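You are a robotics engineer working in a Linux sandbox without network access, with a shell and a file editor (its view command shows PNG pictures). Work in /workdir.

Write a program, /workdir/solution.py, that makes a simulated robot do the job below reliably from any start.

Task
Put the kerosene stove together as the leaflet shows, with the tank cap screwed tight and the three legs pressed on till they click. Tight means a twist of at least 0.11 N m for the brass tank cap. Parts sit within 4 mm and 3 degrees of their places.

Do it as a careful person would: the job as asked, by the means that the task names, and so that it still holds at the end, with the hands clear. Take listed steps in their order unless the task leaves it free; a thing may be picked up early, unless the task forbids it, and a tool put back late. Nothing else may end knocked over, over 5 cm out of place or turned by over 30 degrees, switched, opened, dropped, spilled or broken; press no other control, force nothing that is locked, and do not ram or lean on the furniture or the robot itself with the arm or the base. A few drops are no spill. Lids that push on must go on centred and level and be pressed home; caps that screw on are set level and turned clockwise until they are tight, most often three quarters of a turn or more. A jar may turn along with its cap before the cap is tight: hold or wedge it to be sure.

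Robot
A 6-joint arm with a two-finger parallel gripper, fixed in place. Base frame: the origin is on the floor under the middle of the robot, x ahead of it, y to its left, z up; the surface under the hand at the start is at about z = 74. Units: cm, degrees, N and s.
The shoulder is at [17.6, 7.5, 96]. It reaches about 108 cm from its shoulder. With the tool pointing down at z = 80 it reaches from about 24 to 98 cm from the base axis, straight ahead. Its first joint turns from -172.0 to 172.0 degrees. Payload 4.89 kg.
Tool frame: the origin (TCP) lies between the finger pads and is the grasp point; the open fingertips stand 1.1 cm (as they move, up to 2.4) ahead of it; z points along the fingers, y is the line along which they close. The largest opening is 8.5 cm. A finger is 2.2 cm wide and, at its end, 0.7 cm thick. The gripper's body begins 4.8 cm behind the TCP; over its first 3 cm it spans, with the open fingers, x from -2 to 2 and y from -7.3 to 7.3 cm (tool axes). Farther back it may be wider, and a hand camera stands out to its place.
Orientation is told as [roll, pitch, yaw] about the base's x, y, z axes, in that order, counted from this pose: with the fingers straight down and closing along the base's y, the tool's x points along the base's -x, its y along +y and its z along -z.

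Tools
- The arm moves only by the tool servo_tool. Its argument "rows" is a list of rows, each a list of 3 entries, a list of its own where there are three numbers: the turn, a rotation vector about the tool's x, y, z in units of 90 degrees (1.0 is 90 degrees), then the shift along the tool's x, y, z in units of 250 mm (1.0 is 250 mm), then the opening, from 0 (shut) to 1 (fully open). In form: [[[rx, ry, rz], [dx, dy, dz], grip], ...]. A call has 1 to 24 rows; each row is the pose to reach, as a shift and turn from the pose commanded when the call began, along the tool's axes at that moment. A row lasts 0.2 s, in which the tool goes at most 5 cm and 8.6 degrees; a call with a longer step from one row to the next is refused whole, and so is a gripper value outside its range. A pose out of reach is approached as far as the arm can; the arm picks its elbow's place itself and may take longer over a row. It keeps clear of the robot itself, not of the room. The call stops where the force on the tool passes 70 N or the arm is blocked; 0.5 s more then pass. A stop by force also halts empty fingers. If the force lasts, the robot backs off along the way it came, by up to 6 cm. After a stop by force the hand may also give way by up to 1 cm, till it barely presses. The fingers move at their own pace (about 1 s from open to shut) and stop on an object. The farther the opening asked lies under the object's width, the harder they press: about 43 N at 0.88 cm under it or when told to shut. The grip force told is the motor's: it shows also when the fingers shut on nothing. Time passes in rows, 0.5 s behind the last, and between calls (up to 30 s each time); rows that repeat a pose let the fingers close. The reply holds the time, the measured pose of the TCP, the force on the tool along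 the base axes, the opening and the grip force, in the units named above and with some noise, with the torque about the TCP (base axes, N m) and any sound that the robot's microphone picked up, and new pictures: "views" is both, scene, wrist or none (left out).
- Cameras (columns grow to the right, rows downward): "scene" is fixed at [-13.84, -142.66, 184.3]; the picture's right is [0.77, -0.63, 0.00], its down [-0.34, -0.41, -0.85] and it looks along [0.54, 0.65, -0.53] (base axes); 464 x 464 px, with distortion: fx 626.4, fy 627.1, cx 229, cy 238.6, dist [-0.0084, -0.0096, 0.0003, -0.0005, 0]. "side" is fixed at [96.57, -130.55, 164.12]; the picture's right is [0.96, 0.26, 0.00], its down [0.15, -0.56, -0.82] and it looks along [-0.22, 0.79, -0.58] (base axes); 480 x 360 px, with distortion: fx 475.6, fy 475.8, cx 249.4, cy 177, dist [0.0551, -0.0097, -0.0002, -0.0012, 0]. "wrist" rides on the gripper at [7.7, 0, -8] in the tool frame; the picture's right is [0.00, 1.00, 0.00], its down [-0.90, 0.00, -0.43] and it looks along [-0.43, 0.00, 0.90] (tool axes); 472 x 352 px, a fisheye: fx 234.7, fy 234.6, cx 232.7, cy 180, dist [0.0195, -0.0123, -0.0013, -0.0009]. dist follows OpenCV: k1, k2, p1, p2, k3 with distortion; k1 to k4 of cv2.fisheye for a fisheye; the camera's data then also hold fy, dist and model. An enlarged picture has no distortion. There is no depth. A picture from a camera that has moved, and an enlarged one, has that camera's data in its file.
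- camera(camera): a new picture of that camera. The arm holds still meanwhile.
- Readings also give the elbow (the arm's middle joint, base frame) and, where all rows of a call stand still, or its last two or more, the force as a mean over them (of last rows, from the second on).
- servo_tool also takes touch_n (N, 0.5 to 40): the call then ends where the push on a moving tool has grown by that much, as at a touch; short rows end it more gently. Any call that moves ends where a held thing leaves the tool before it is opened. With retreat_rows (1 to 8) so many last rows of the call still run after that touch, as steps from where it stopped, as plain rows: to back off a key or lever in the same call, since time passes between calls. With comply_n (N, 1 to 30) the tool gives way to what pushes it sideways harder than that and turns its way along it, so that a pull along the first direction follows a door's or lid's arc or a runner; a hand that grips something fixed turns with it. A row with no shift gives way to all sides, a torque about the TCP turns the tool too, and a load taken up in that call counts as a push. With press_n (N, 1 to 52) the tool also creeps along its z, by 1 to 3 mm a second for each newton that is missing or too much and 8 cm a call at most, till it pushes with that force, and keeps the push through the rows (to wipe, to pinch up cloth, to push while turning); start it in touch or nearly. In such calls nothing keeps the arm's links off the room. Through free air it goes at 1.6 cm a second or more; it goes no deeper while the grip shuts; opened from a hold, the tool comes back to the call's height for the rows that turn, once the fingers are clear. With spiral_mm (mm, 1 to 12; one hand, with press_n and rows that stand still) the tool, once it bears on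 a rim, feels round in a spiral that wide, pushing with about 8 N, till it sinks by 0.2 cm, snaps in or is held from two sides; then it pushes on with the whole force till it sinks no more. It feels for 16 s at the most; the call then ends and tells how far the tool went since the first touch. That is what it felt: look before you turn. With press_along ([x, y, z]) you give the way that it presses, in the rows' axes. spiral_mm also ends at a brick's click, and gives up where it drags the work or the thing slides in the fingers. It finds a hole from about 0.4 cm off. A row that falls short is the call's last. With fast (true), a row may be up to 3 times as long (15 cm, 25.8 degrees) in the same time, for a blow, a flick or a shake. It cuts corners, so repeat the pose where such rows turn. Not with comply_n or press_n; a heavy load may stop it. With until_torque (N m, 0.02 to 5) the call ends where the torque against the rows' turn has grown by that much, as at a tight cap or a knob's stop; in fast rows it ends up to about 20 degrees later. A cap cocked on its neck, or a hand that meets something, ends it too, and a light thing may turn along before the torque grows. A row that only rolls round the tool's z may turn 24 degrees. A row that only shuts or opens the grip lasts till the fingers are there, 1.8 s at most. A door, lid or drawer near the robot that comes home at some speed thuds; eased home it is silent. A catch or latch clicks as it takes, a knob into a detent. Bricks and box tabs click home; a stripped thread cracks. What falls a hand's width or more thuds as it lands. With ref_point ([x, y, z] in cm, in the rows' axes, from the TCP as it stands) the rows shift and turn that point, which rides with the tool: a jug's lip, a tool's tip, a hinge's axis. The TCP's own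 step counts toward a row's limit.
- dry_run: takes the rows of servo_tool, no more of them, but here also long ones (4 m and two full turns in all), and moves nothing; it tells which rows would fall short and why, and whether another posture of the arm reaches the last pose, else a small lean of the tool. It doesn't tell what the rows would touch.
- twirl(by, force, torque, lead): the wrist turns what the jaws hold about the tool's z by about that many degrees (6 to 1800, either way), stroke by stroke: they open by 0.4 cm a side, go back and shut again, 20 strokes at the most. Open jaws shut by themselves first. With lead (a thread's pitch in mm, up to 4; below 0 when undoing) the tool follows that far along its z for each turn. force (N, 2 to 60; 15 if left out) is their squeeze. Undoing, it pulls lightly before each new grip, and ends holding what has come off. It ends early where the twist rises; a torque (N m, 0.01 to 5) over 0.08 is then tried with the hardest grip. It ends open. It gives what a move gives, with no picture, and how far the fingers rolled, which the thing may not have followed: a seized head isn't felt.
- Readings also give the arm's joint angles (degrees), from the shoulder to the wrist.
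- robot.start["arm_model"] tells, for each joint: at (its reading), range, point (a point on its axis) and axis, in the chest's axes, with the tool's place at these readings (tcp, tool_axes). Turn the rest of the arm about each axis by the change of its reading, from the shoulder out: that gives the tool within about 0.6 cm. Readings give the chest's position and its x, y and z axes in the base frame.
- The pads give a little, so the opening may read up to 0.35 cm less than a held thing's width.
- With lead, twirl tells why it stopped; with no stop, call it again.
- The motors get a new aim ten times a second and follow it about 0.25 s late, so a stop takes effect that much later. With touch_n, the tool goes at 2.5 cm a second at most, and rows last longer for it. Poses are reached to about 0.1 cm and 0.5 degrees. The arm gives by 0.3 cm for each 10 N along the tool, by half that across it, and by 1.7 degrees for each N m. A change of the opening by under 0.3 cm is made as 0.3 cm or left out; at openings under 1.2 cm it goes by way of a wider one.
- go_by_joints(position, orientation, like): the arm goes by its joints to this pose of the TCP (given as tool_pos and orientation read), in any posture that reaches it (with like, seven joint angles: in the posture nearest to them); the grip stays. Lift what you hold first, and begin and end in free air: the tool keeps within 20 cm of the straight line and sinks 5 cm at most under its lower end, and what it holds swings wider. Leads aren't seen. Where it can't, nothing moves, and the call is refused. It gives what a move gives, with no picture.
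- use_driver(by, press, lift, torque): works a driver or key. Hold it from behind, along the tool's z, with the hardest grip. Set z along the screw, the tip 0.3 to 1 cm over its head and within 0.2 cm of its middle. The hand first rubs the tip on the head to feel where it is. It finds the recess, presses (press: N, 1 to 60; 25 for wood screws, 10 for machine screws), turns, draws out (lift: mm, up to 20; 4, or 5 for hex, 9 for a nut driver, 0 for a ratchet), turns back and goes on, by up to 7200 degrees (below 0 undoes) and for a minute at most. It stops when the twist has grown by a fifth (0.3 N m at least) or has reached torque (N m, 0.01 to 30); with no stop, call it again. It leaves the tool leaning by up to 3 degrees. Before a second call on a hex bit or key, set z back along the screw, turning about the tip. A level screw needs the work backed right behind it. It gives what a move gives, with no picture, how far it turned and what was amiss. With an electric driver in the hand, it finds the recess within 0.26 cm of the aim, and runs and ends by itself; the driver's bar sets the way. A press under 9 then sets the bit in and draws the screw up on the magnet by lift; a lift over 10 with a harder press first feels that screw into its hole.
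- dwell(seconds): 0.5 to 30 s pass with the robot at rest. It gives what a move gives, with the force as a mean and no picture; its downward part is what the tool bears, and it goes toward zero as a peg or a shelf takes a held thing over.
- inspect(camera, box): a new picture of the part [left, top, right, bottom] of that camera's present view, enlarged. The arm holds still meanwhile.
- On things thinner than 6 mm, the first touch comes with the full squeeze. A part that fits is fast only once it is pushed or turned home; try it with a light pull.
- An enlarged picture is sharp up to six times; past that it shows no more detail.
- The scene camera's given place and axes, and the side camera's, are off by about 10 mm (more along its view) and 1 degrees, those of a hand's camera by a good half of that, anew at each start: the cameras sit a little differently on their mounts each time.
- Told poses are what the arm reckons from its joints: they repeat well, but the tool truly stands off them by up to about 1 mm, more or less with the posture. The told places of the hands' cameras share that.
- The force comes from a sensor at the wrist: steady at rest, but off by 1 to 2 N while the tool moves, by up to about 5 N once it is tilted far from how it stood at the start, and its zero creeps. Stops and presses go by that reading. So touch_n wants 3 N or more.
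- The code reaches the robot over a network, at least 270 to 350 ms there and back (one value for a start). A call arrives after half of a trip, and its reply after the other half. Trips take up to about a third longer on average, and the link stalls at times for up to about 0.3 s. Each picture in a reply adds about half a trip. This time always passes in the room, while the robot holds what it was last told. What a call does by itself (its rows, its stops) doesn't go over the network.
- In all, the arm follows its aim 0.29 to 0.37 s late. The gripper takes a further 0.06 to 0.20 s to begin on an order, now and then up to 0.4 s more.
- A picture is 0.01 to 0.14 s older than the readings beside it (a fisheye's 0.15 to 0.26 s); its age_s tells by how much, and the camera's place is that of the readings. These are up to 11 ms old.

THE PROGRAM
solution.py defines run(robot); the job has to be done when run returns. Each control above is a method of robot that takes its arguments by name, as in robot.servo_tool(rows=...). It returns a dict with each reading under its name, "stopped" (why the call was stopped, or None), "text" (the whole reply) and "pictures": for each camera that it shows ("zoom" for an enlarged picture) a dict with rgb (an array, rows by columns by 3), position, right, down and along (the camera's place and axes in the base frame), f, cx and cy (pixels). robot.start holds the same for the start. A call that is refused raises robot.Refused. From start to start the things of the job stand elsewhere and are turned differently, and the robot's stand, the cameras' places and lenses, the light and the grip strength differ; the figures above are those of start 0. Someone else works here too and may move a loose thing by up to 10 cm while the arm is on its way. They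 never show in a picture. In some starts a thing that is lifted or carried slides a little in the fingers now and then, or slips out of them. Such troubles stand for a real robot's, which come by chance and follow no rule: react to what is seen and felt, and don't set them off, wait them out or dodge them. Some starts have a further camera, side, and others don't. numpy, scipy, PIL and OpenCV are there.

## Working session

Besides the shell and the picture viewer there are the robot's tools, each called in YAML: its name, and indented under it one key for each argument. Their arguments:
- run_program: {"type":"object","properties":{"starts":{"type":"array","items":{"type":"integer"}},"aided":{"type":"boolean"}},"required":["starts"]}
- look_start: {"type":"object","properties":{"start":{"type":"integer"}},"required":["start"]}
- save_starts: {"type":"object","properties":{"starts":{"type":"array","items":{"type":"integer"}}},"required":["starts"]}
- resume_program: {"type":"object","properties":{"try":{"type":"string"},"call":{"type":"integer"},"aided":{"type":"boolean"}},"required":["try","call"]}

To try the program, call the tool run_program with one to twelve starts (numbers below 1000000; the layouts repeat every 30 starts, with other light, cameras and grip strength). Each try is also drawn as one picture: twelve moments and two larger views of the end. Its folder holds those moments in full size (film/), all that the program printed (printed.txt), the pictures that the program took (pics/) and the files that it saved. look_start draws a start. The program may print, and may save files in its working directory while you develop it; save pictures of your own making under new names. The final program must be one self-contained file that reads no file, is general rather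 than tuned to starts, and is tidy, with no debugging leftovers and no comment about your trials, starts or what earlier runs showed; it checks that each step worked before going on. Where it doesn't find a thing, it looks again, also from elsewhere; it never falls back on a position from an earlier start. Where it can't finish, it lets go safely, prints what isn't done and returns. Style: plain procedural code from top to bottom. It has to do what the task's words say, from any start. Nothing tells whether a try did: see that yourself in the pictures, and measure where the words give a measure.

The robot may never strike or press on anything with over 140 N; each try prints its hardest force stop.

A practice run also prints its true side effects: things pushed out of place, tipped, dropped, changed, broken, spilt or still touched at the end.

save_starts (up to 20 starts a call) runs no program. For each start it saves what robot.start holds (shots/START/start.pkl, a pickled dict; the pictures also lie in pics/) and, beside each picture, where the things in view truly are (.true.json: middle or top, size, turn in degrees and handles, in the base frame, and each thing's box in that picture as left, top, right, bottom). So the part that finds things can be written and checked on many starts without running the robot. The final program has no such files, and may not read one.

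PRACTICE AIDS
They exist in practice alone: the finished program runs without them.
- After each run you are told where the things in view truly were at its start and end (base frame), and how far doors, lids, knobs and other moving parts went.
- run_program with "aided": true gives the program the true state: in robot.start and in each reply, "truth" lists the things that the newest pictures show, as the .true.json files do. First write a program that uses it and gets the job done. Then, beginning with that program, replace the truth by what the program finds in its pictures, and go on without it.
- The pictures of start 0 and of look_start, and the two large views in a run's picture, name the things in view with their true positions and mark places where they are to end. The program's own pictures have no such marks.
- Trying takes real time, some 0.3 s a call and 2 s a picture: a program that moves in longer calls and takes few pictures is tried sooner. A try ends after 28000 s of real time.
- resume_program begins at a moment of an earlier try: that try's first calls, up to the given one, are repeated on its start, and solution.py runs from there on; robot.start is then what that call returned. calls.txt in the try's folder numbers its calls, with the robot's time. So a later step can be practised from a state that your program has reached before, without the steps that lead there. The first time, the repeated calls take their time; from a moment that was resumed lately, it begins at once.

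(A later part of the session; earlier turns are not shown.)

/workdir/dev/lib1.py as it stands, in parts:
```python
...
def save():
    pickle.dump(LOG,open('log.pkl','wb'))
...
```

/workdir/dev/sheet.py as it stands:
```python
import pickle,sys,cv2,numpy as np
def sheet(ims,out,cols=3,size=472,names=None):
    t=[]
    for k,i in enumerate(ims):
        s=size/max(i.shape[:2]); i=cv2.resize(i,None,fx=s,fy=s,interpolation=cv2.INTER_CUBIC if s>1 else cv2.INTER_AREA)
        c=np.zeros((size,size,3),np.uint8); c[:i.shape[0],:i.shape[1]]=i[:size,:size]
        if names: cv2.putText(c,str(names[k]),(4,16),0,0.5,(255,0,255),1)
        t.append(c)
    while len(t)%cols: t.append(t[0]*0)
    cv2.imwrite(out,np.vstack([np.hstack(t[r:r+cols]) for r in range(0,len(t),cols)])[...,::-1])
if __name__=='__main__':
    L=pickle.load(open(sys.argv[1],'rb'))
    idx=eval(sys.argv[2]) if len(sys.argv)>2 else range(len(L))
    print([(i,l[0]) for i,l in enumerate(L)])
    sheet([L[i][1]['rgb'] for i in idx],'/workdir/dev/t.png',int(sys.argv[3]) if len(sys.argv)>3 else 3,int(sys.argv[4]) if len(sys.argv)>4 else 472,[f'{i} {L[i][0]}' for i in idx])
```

```bash
cd /workdir; cat dev/an.py; cat dev/sh.py; cat dev/m4.py; cat dev/lay.py; ls runs
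```

```text
import pickle,numpy as np,cv2,sys
from scipy.spatial.transform import Rotation as Rot
from scipy.optimize import least_squares
from scipy import ndimage as ndi
sys.path.insert(0,'/workdir/dev')
from sheet import sheet
def load(r): return pickle.load(open(f'/workdir/runs/{r}/log.pkl','rb'))
def axes(c):
    A=np.array([c['right'],c['down'],c['along']]).T
    u,_,v=np.linalg.svd(A); return u@v
def fix(c,he):
    c=dict(c); A=axes(c); c['position']=c['position']+A@he[:3]; A=A@Rot.from_rotvec(he[3:6],degrees=True).as_matrix()
    c['right'],c['down'],c['along']=A.T; return c
def project(c,P):
    q=(np.atleast_2d(P)-c['position'])@np.array([c['right'],c['down'],c['along']]).T
    if c.get('model')=='fisheye':
        r=np.hypot(q[:,0],q[:,1])+1e-9; t=np.arctan2(r,q[:,2]); k=c['dist']
        td=t*(1+k[0]*t**2+k[1]*t**4+k[2]*t**6+k[3]*t**8); x=q[:,0]/r*td; y=q[:,1]/r*td
    else:
        x=q[:,0]/q[:,2]; y=q[:,1]/q[:,2]
    return np.c_[x*c['f']+c['cx'],y*c.get('fy',c['f'])+c['cy']]
def ray(c,u):
    u=np.atleast_2d(u).astype(float)
    return np.c_[(u[:,0]-c['cx'])/c['f'],(u[:,1]-c['cy'])/c['f'],np.ones(len(u))]@np.array([c['right'],c['down'],c['along']])
def onplane(c,u,z):
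    d=ray(c,u); return c['position']+d*((z-c['position'][2])/d[:,2])[:,None]
def tri(obs):
    A=np.zeros((3,3));b=np.zeros(3)
    for c,u in obs:
        d=ray(c,u)[0]; d/=np.linalg.norm(d); M=np.eye(3)-np.outer(d,d); A+=M; b+=M@c['position']
    P=np.linalg.solve(A,b); return P,[np.round(project(c,P)[0]-u,1) for c,u in obs]
def circ(C,r,n=180):
    a=np.arange(n)*2*np.pi/n; return np.array(C)+r*np.c_[np.cos(a),np.sin(a),0*a]
def overlay(c,circles,s=2):
    im=cv2.resize(c['rgb'],None,fx=s,fy=s,interpolation=cv2.INTER_CUBIC)
    for C,r in circles:
        for u in project(c,circ(C,r,72)):
            u=(u+.5)*s-.5
            cv2.circle(im,(int(round(u[0]*16)),int(round(u[1]*16))),16,(255,0,255),-1,cv2.LINE_AA,4)
    return im
def radial(c,C,r0,r1,n=360,dr=0.01):
    rs=np.arange(r0,r1,dr); out=[]
    for r in rs:
        u=project(c,circ(C,r,n)); out.append(np.stack([ndi.map_coordinates(c['rgb'][...,k].astype(float),[u[:,1],u[:,0]],order=1) for k in range(3)],-1))
    return rs,np.array(out)
def smooth(c,s=0.8):
    if '_s' not in c: c['_s']=cv2.GaussianBlur(c['rgb'].astype(np.float32),(0,0),s)
    return c['_s']
def edges(c,P,Q,reach):
    "P model points, Q points a bit along tangent"
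    u=project(c,P); t=project(c,Q)-u; t/=np.linalg.norm(t,axis=1)[:,None]; n=np.c_[t[:,1],-t[:,0]]
    s=np.arange(-reach-1,reach+1.01,0.25)
    xy=(u[:,None]+s[None,:,None]*n[:,None]).astype(np.float32)
    prof=cv2.remap(smooth(c),xy[...,0],xy[...,1],cv2.INTER_CUBIC,borderMode=cv2.BORDER_REPLICATE)
    g=np.linalg.norm(prof[:,4:]-prof[:,:-4],axis=2); s=s[2:-2]
    k=np.argmax(g[:,1:-1],1)+1; i=np.arange(len(u))
    a,b,d=g[i,k-1],g[i,k],g[i,k+1]; ok=(b>=a)&(b>=d)&(b>6)&(u.min(1)>3)&(u.max(1)<468)
    off=s[k]+0.25*np.clip((a-d)/(2*(a-2*b+d)-1e-6),-.5,.5)
    return u+off[:,None]*n,n,ok
def arc(C,r,n=120,a0=0,a1=360):
    a=np.radians(a0+np.arange(n)*(a1-a0)/n); f=lambda a:np.array(C)+r*np.c_[np.cos(a),np.sin(a),0*a]
    return f(a),f(a+.01)
def fit(model,x0,reaches,prior=None):
    "model(x)-> list of (cam,P,Q)"
    x=np.array(x0,float)
    for reach in reaches:
        E=[edges(c,P,Q,reach) for c,P,Q in model(x)]
        def res(x):
            r=[(((project(c,P)-e)*n).sum(1))[ok] for (c,P,Q),(e,n,ok) in zip(model(x),E)]
            if prior: r.append(prior(x))
            return np.concatenate(r)
        s=least_squares(res,x,loss='cauchy',f_scale=max(0.4,reach/4)); x=s.x
    return x,np.median(abs(s.fun))
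def grads(c,s=0.7):
    if '_g' not in c:
        im=cv2.GaussianBlur(c['rgb'].astype(np.float32),(0,0),s)
        c['_g']=(cv2.Sobel(im,cv2.CV_32F,1,0,ksize=1)/2,cv2.Sobel(im,cv2.CV_32F,0,1,ksize=1)/2)
    return c['_g']
def rzmap(views,C,rs,zs,n=90):
    M=np.zeros((len(zs),len(rs)))
    a=np.arange(n)*2*np.pi/n
    for c in views:
        gx,gy=grads(c)
        for i,z in enumerate(zs):
            f=lambda a:np.stack([C[0]+rs[:,None]*np.cos(a),C[1]+rs[:,None]*np.sin(a),np.full((len(rs),n),z)],-1).reshape(-1,3)
            u=project(c,f(a)); t=project(c,f(a+.01))-u; t/=np.linalg.norm(t,axis=1)[:,None]
            U=u.reshape(len(rs),n,2).astype(np.float32); t=t.reshape(len(rs),n,2)
            g=cv2.remap(gx,U[...,0],U[...,1],1)*t[...,1:2]-cv2.remap(gy,U[...,0],U[...,1],1)*t[...,0:1]
            M[i]+=np.sqrt(np.linalg.norm(g,axis=2)).mean(1)
    return M/len(views)
def peaks(M,rs,zs,k=14):
    mx=(M==ndi.maximum_filter(M,7)); i,j=np.nonzero(mx); o=np.argsort(-M[i,j])[:k]
    return [(round(rs[j[q]],2),round(zs[i[q]],2),round(M[i[q],j[q]],2)) for q in o]
def showrz(M,rs,zs,sc=4):
    im=cv2.applyColorMap(np.uint8(np.clip((M-M.min())/(M.max()-M.min()),0,1)**1.5*255),cv2.COLORMAP_TURBO)[::-1,:,::-1]
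    return cv2.resize(im,None,fx=sc,fy=sc,interpolation=0)
import pickle,sys
sys.path.insert(0,'/workdir/dev')
from sheet import sheet
ims=[];names=[]
for r in sys.argv[1].split(','):
    L=pickle.load(open(f'/workdir/runs/{r}/log.pkl','rb'))
    for i in eval(sys.argv[2]): ims.append(L[i]['cam']['rgb']); names.append(f"{r[-2:]} {i} {L[i]['tag']}")
print([(i,l['tag']) for i,l in enumerate(L)] if len(sys.argv)>5 else '')
sheet(ims,'/workdir/dev/t.png',int(sys.argv[3]),int(sys.argv[4]),names)
from an import *
np.set_printoptions(suppress=True,legacy='1.25',linewidth=200)
A=load('005_start25');B=load('006_start25');Cc=load('010_start25')
views=[A[i][1] for i in (2,5,8,11)]+[B[i][1] for i in (15,21,27)]+[Cc[i][1] for i in range(1,26,2)]
for c in views: smooth(c)
x=np.load('he25.npy')
def model(x):
    out=[]
    for c in views:
        cc=fix(c,x); cc['cx']+=x[16]; cc['cy']+=x[17]; PQ=[]
        for a in np.radians(x[9]+36*np.arange(10)):
            PQ.append(arc([x[6]+x[10]*np.cos(a),x[7]+x[10]*np.sin(a),x[8]],x[11],12))
        PQ.append(arc([x[6],x[7],x[12]],x[13],120))
        PQ.append(arc([x[6],x[7],x[14]],x[15],60))
        out.append((cc,np.vstack([p for p,q in PQ]),np.vstack([q for p,q in PQ])))
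    return out
s=0.95
x0=np.r_[x[:6]+[0,0,1.3,0,0,0],x[6:8],84.45,18,4.43*s,.29,84.2,7.17*s,84.2,3.12*s,0,0]
x,e=fit(model,x0,[4,3,2,1.5,1.5,1.5],lambda x:np.r_[x[:6]*.3,x[16:18]]);print(x.round(3),e)
np.save('he25b.npy',x)
for k,(c,P,Q) in enumerate(model(x)):
    e,n,ok=edges(c,P,Q,2); r=((project(c,P)-e)*n).sum(1); sh=np.linalg.lstsq(n[ok],r[ok],rcond=None)[0]
    print(k,np.median(abs(r[ok])).round(2),sh.round(2),(sh/c['f']*np.linalg.norm(c['position']-P[0])).round(3))
import pickle,json,numpy as np
def layout(k):
    s=pickle.load(open(f'/workdir/shots/{k}/start.pkl','rb')); T=[]
    for cam in s['pictures']:
        d=json.load(open(f'/workdir/shots/{k}/pics/000_{cam}.true.json'))
        for v in d.values():
            if isinstance(v,list):
                for t in v:
                    if not any(t['name']==u['name'] and t['centre']==u['centre'] for u in T): T.append(t)
    return T
003_start25
004_start25
005_start25
006_start25
007_start25
008_start25
009_start25
010_start25
011_start25
012_start25
013_start25
014_start25
015_start25
016_start2
017_start0
017_start2
018_start0
018_start1
018_start12
018_start19
018_start3
018_start5
018_start8
018_start9
```

```bash
cd /workdir; python3 dev/sh.py 018_start1 "range(0,20)" 5 380 x
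```

```text
[(0, 'survey'), (1, 'survey'), (2, 'survey'), (3, 'survey'), (4, 'survey'), (5, 'survey'), (6, 'calib'), (7, 'calib'), (8, 'calib'), (9, 'calib'), (10, 'calib'), (11, 'look brass tank cap'), (12, 'hover brass tank cap'), (13, 'gripped brass tank cap'), (14, 'carried brass tank cap'), (15, 'above brass tank cap'), (16, 'above brass tank cap zoom'), (17, 'placed brass tank cap'), (18, 'look narrow flame sleeve'), (19, 'hover narrow flame sleeve'), (20, 'look narrow flame sleeve'), (21, 'hover narrow flame sleeve'), (22, 'gripped narrow flame sleeve'), (23, 'carried narrow flame sleeve'), (24, 'above narrow flame sleeve'), (25, 'placed narrow flame sleeve'), (26, 'look flame spreader'), (27, 'hover flame spreader'), (28, 'gripped flame spreader'), (29, 'carried flame spreader'), (30, 'above flame spreader'), (31, 'placed flame spreader'), (32, 'look wide flame sleeve'), (33, 'hover wide flame sleeve'), (34, 'gripped wide flame sleeve'), (35, 'carried wide flame sleeve'), (36, 'above wide flame sleeve'), (37, 'placed wide flame sleeve'), (38, 'look heat jacket'), (39, 'hover heat jacket'), (40, 'gripped heat jacket'), (41, 'carried heat jacket'), (42, 'above heat jacket'), (43, 'placed heat jacket'), (44, 'look leg'), (45, 'hover leg'), (46, 'carried stove leg'), (47, 'above stove leg'), (48, 'above stove leg zoom'), (49, 'placed leg'), (50, 'look leg'), (51, 'hover leg'), (52, 'carried stove leg'), (53, 'above stove leg'), (54, 'above stove leg zoom'), (55, 'placed leg'), (56, 'look leg'), (57, 'hover leg'), (58, 'carried stove leg'), (59, 'above stove leg'), (60, 'above stove leg zoom'), (61, 'placed leg'), (62, 'pins'), (63, 'pins'), (64, 'look stove top ring'), (65, 'hover stove top ring'), (66, 'gripped stove top ring'), (67, 'lifted ring'), (68, 'carried stove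 top ring'), (69, 'above stove top ring'), (70, 'placed stove top ring'), (71, 'look pan support'), (72, 'hover pan support'), (73, 'gripped pan support'), (74, 'carried pan support'), (75, 'above pan support'), (76, 'placed pan support'), (77, 'done')]
```

View /workdir/dev/t.png

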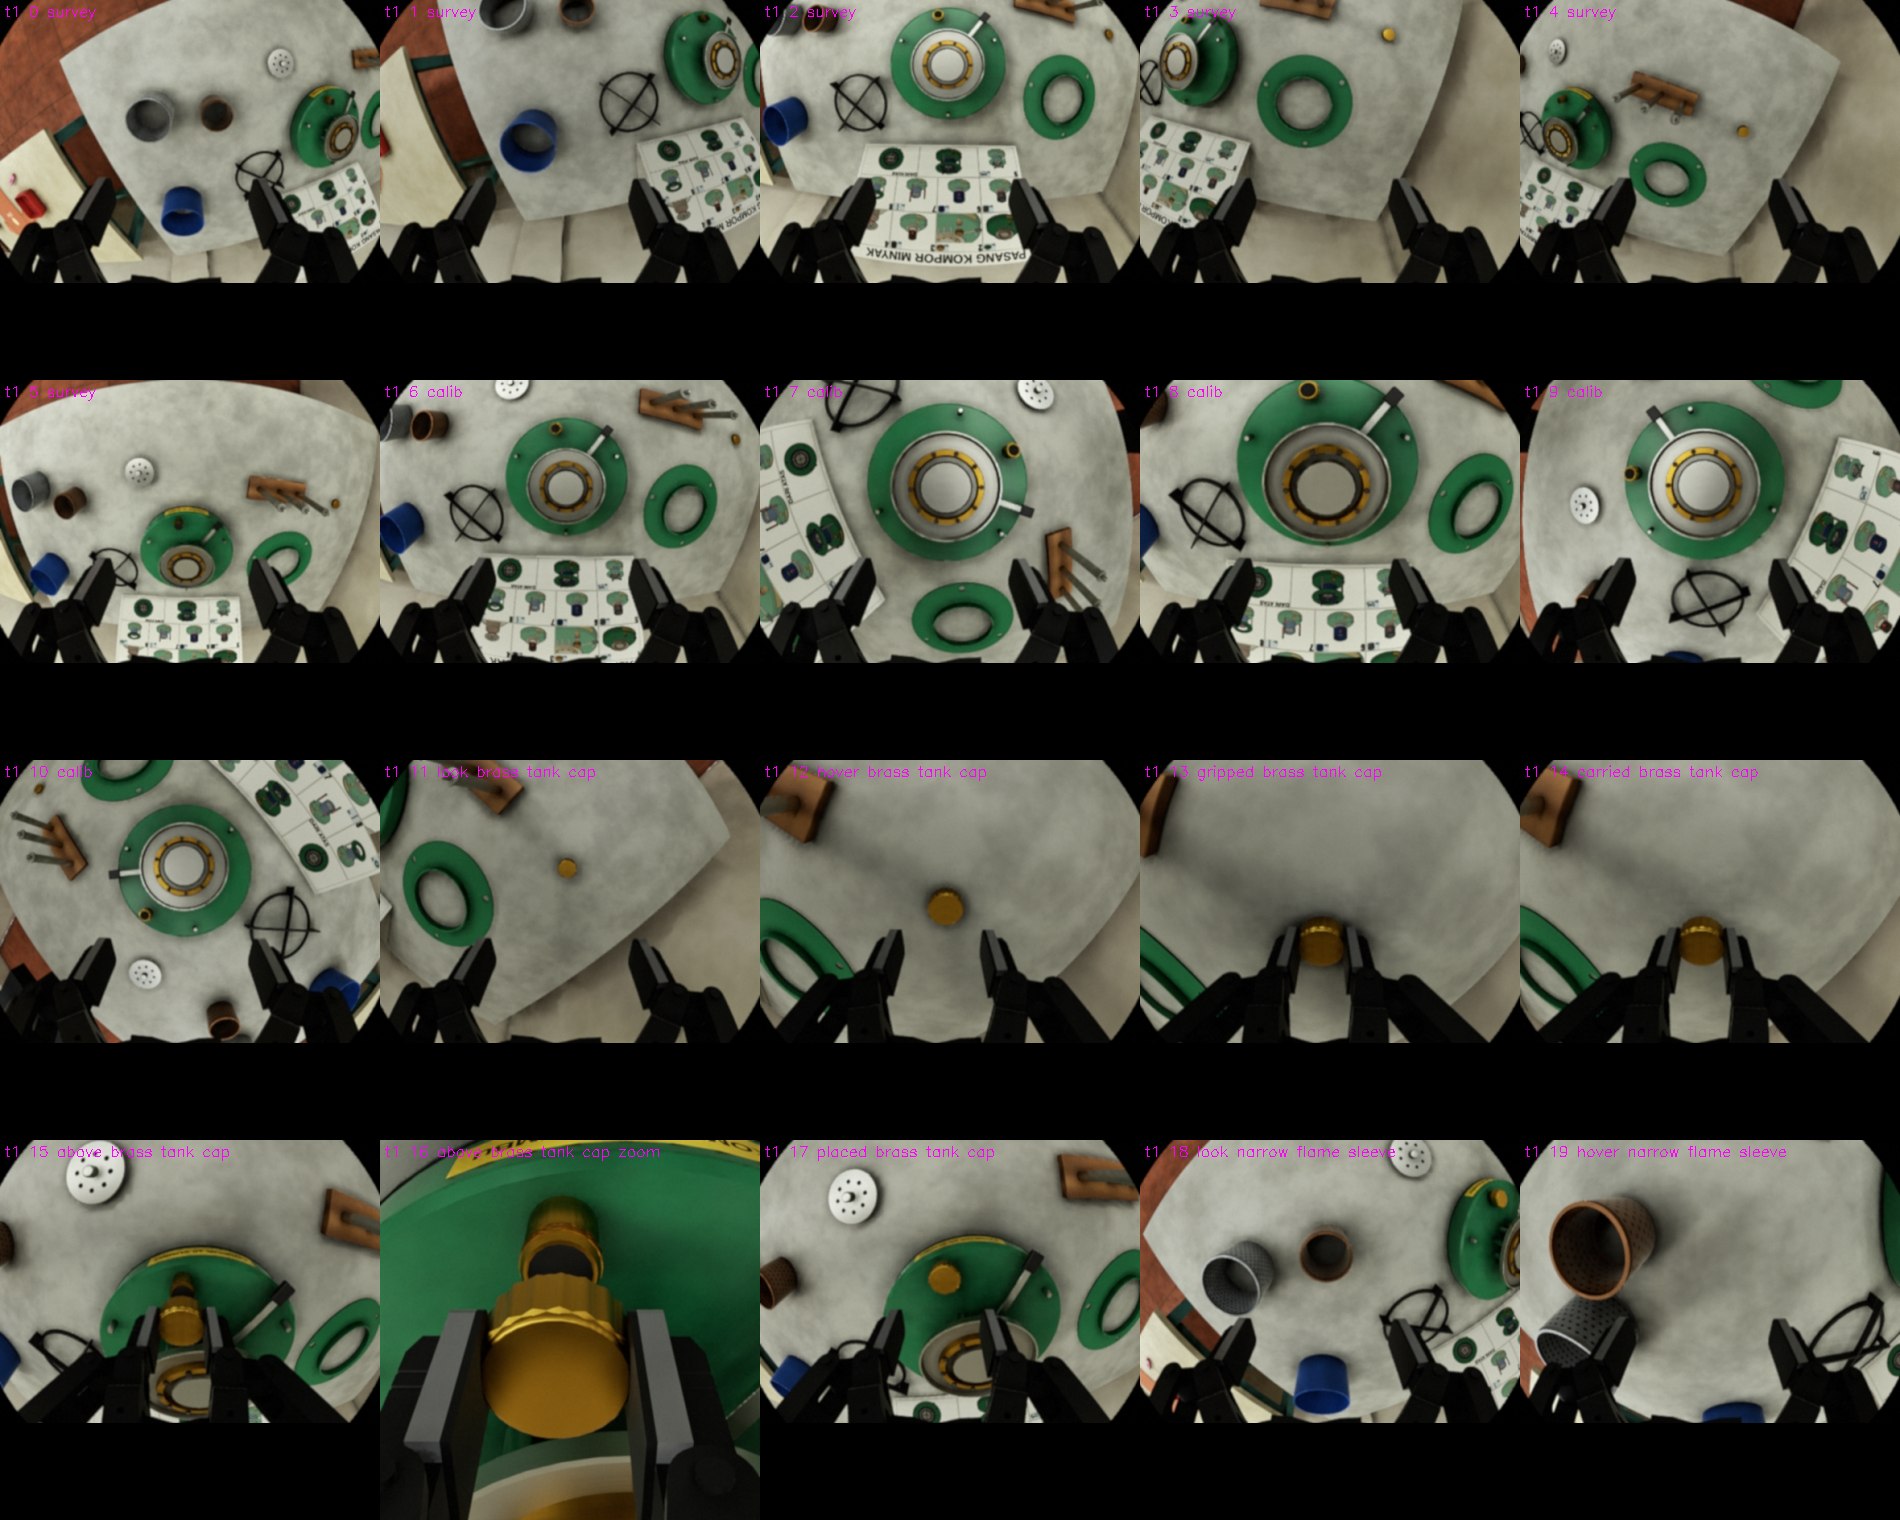

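```bash
cd /workdir; cat dev/sheet.py; python3 - <<'E'
import re
s=open('dev/sheet.py').read()
open('dev/sheet.py','w').write('''import cv2,numpy as np
from PIL import Image
def sheet(ims,path,cols,size,names=None):
    out=[]
    for i,im in enumerate(ims):
        f=size/im.shape[1]; im=cv2.resize(np.ascontiguousarray(im),None,fx=f,fy=f,interpolation=cv2.INTER_AREA if f<1 else cv2.INTER_CUBIC)
        if names: cv2.putText(im,str(names[i]),(3,13),0,0.45,(255,0,255),1)
        out.append(im)
    rows=[]
    for k in range(0,len(out),cols):
        h=max(i.shape[0] for i in out[k:k+cols]); R=np.zeros((h,size*cols,3),np.uint8)
        for j,i in enumerate(out[k:k+cols]): R[:i.shape[0],j*size:j*size+i.shape[1]]=i[:,:size]
        rows.append(R)
    Image.fromarray(np.vstack(rows)).save(path)
''')
E
python3 dev/sh.py 018_start1 "[21,22,23,24,25,26,27,28,30,31,32,33,34,36,37,38,39,40,42,43,44,45,46,47,49]" 5 390
```

```text
import pickle,sys,cv2,numpy as np
def sheet(ims,out,cols=3,size=472,names=None):
    t=[]
    for k,i in enumerate(ims):
        s=size/max(i.shape[:2]); i=cv2.resize(i,None,fx=s,fy=s,interpolation=cv2.INTER_CUBIC if s>1 else cv2.INTER_AREA)
        c=np.zeros((size,size,3),np.uint8); c[:i.shape[0],:i.shape[1]]=i[:size,:size]
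        if names: cv2.putText(c,str(names[k]),(4,16),0,0.5,(255,0,255),1)
        t.append(c)
    while len(t)%cols: t.append(t[0]*0)
    cv2.imwrite(out,np.vstack([np.hstack(t[r:r+cols]) for r in range(0,len(t),cols)])[...,::-1])
if __name__=='__main__':
    L=pickle.load(open(sys.argv[1],'rb'))
    idx=eval(sys.argv[2]) if len(sys.argv)>2 else range(len(L))
    print([(i,l[0]) for i,l in enumerate(L)])
    sheet([L[i][1]['rgb'] for i in idx],'/workdir/dev/t.png',int(sys.argv[3]) if len(sys.argv)>3 else 3,int(sys.argv[4]) if len(sys.argv)>4 else 472,[f'{i} {L[i][0]}' for i in idx])
```

View /workdir/dev/t.png

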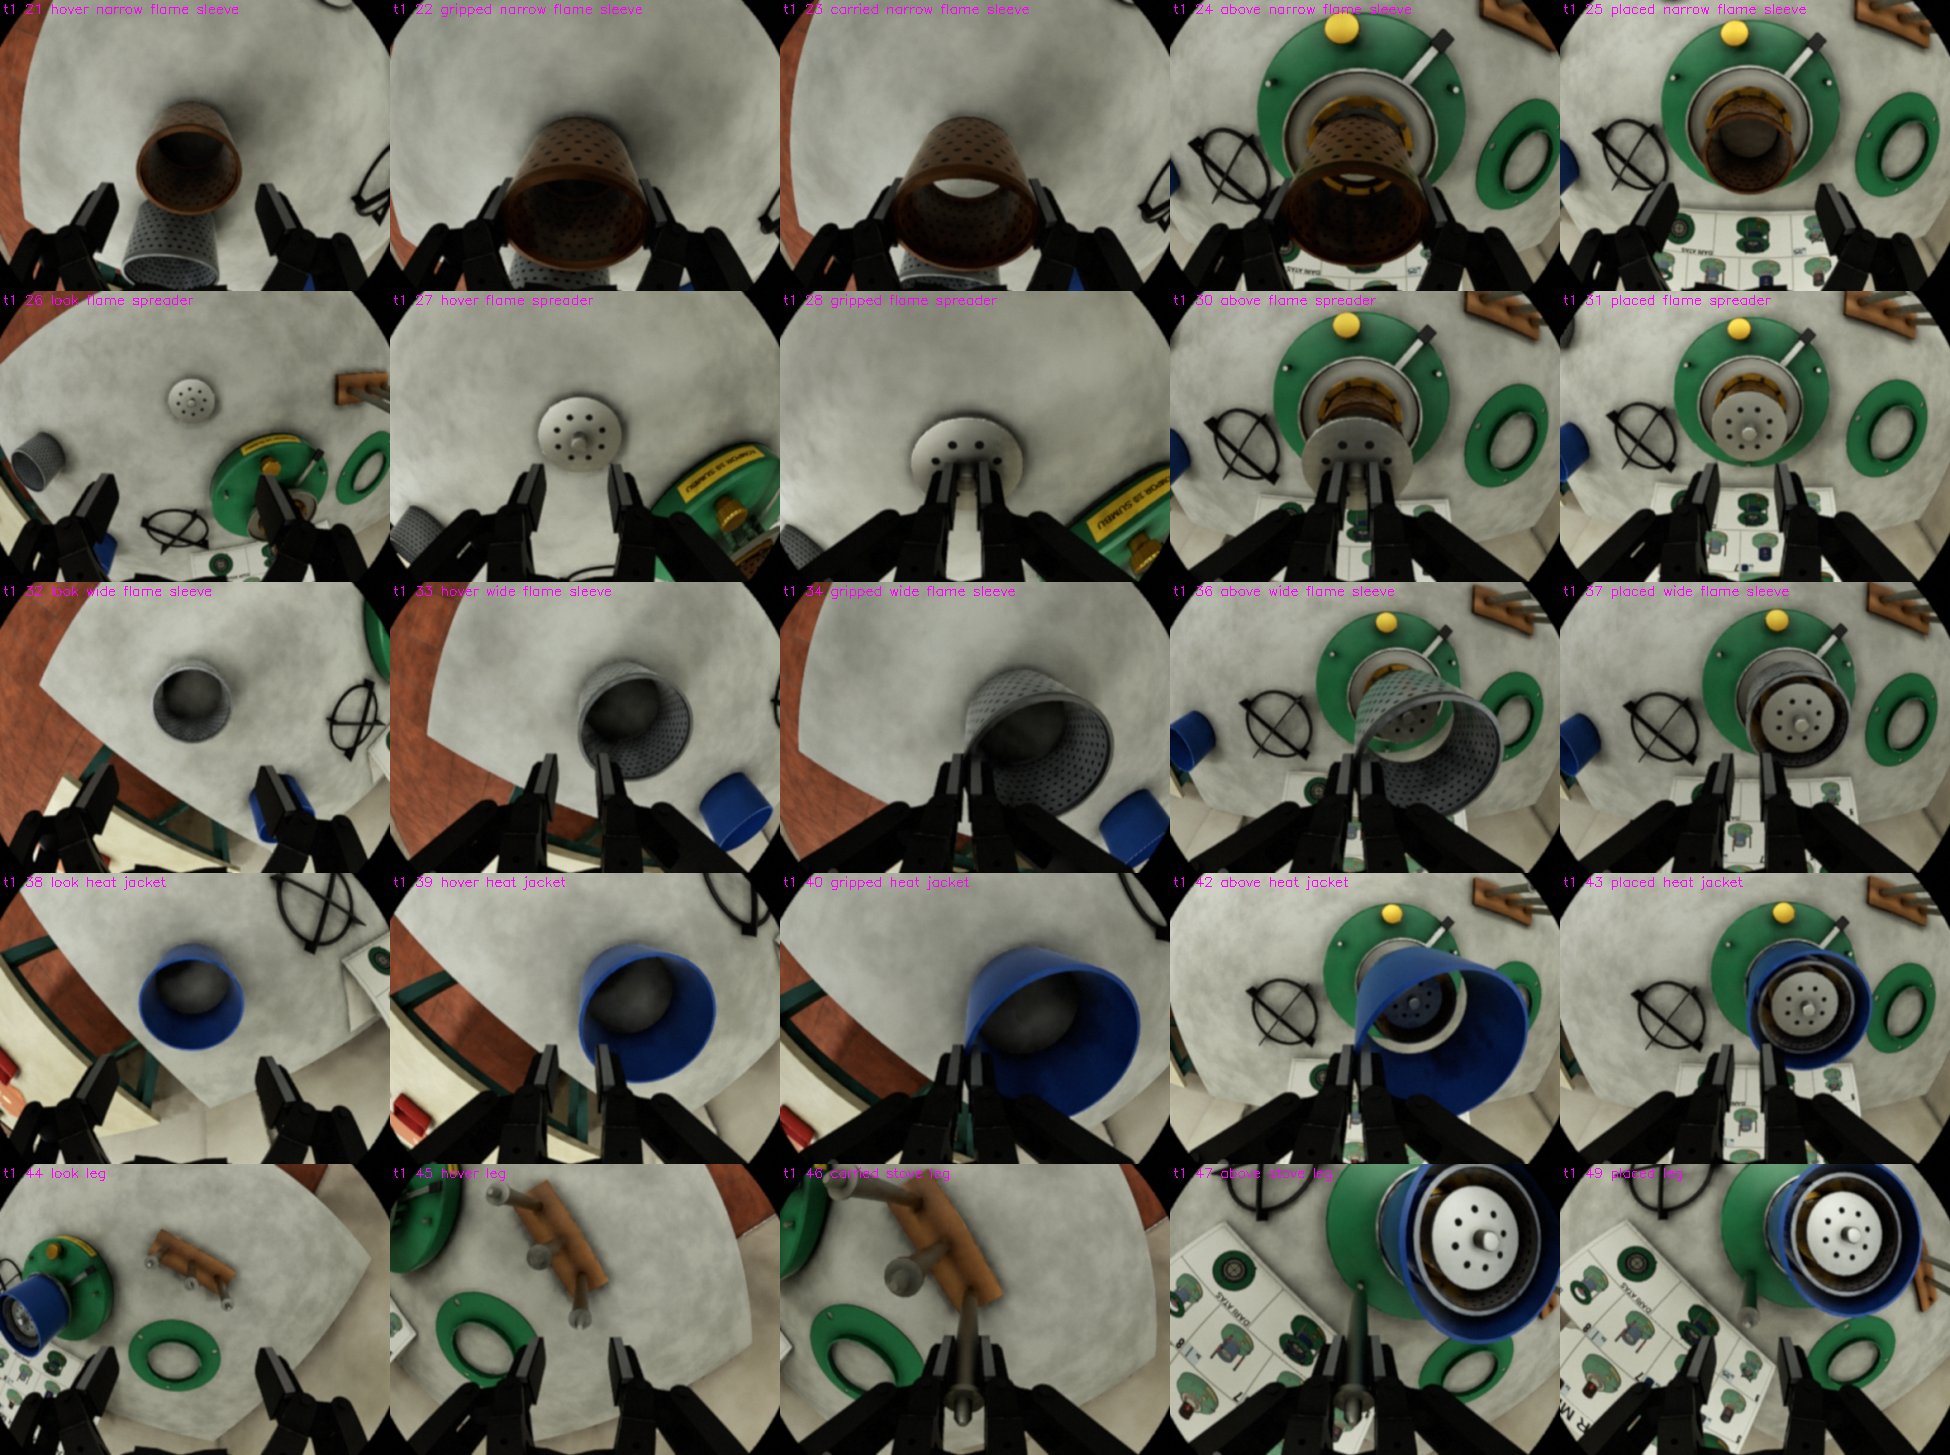

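```bash
cd /workdir; python3 dev/sh.py 018_start1 "[48,54,60,62,63,64,65,66,68,69,70,71,72,73,75,76,77,50,51,52]" 5 390; cp dev/t.png dev/t1.png; python3 dev/sh.py 018_start8,018_start19,018_start3,018_start5,018_start9,018_start12 "[0,3,5,7,42]" 5 390
```

```text
(no output)
```

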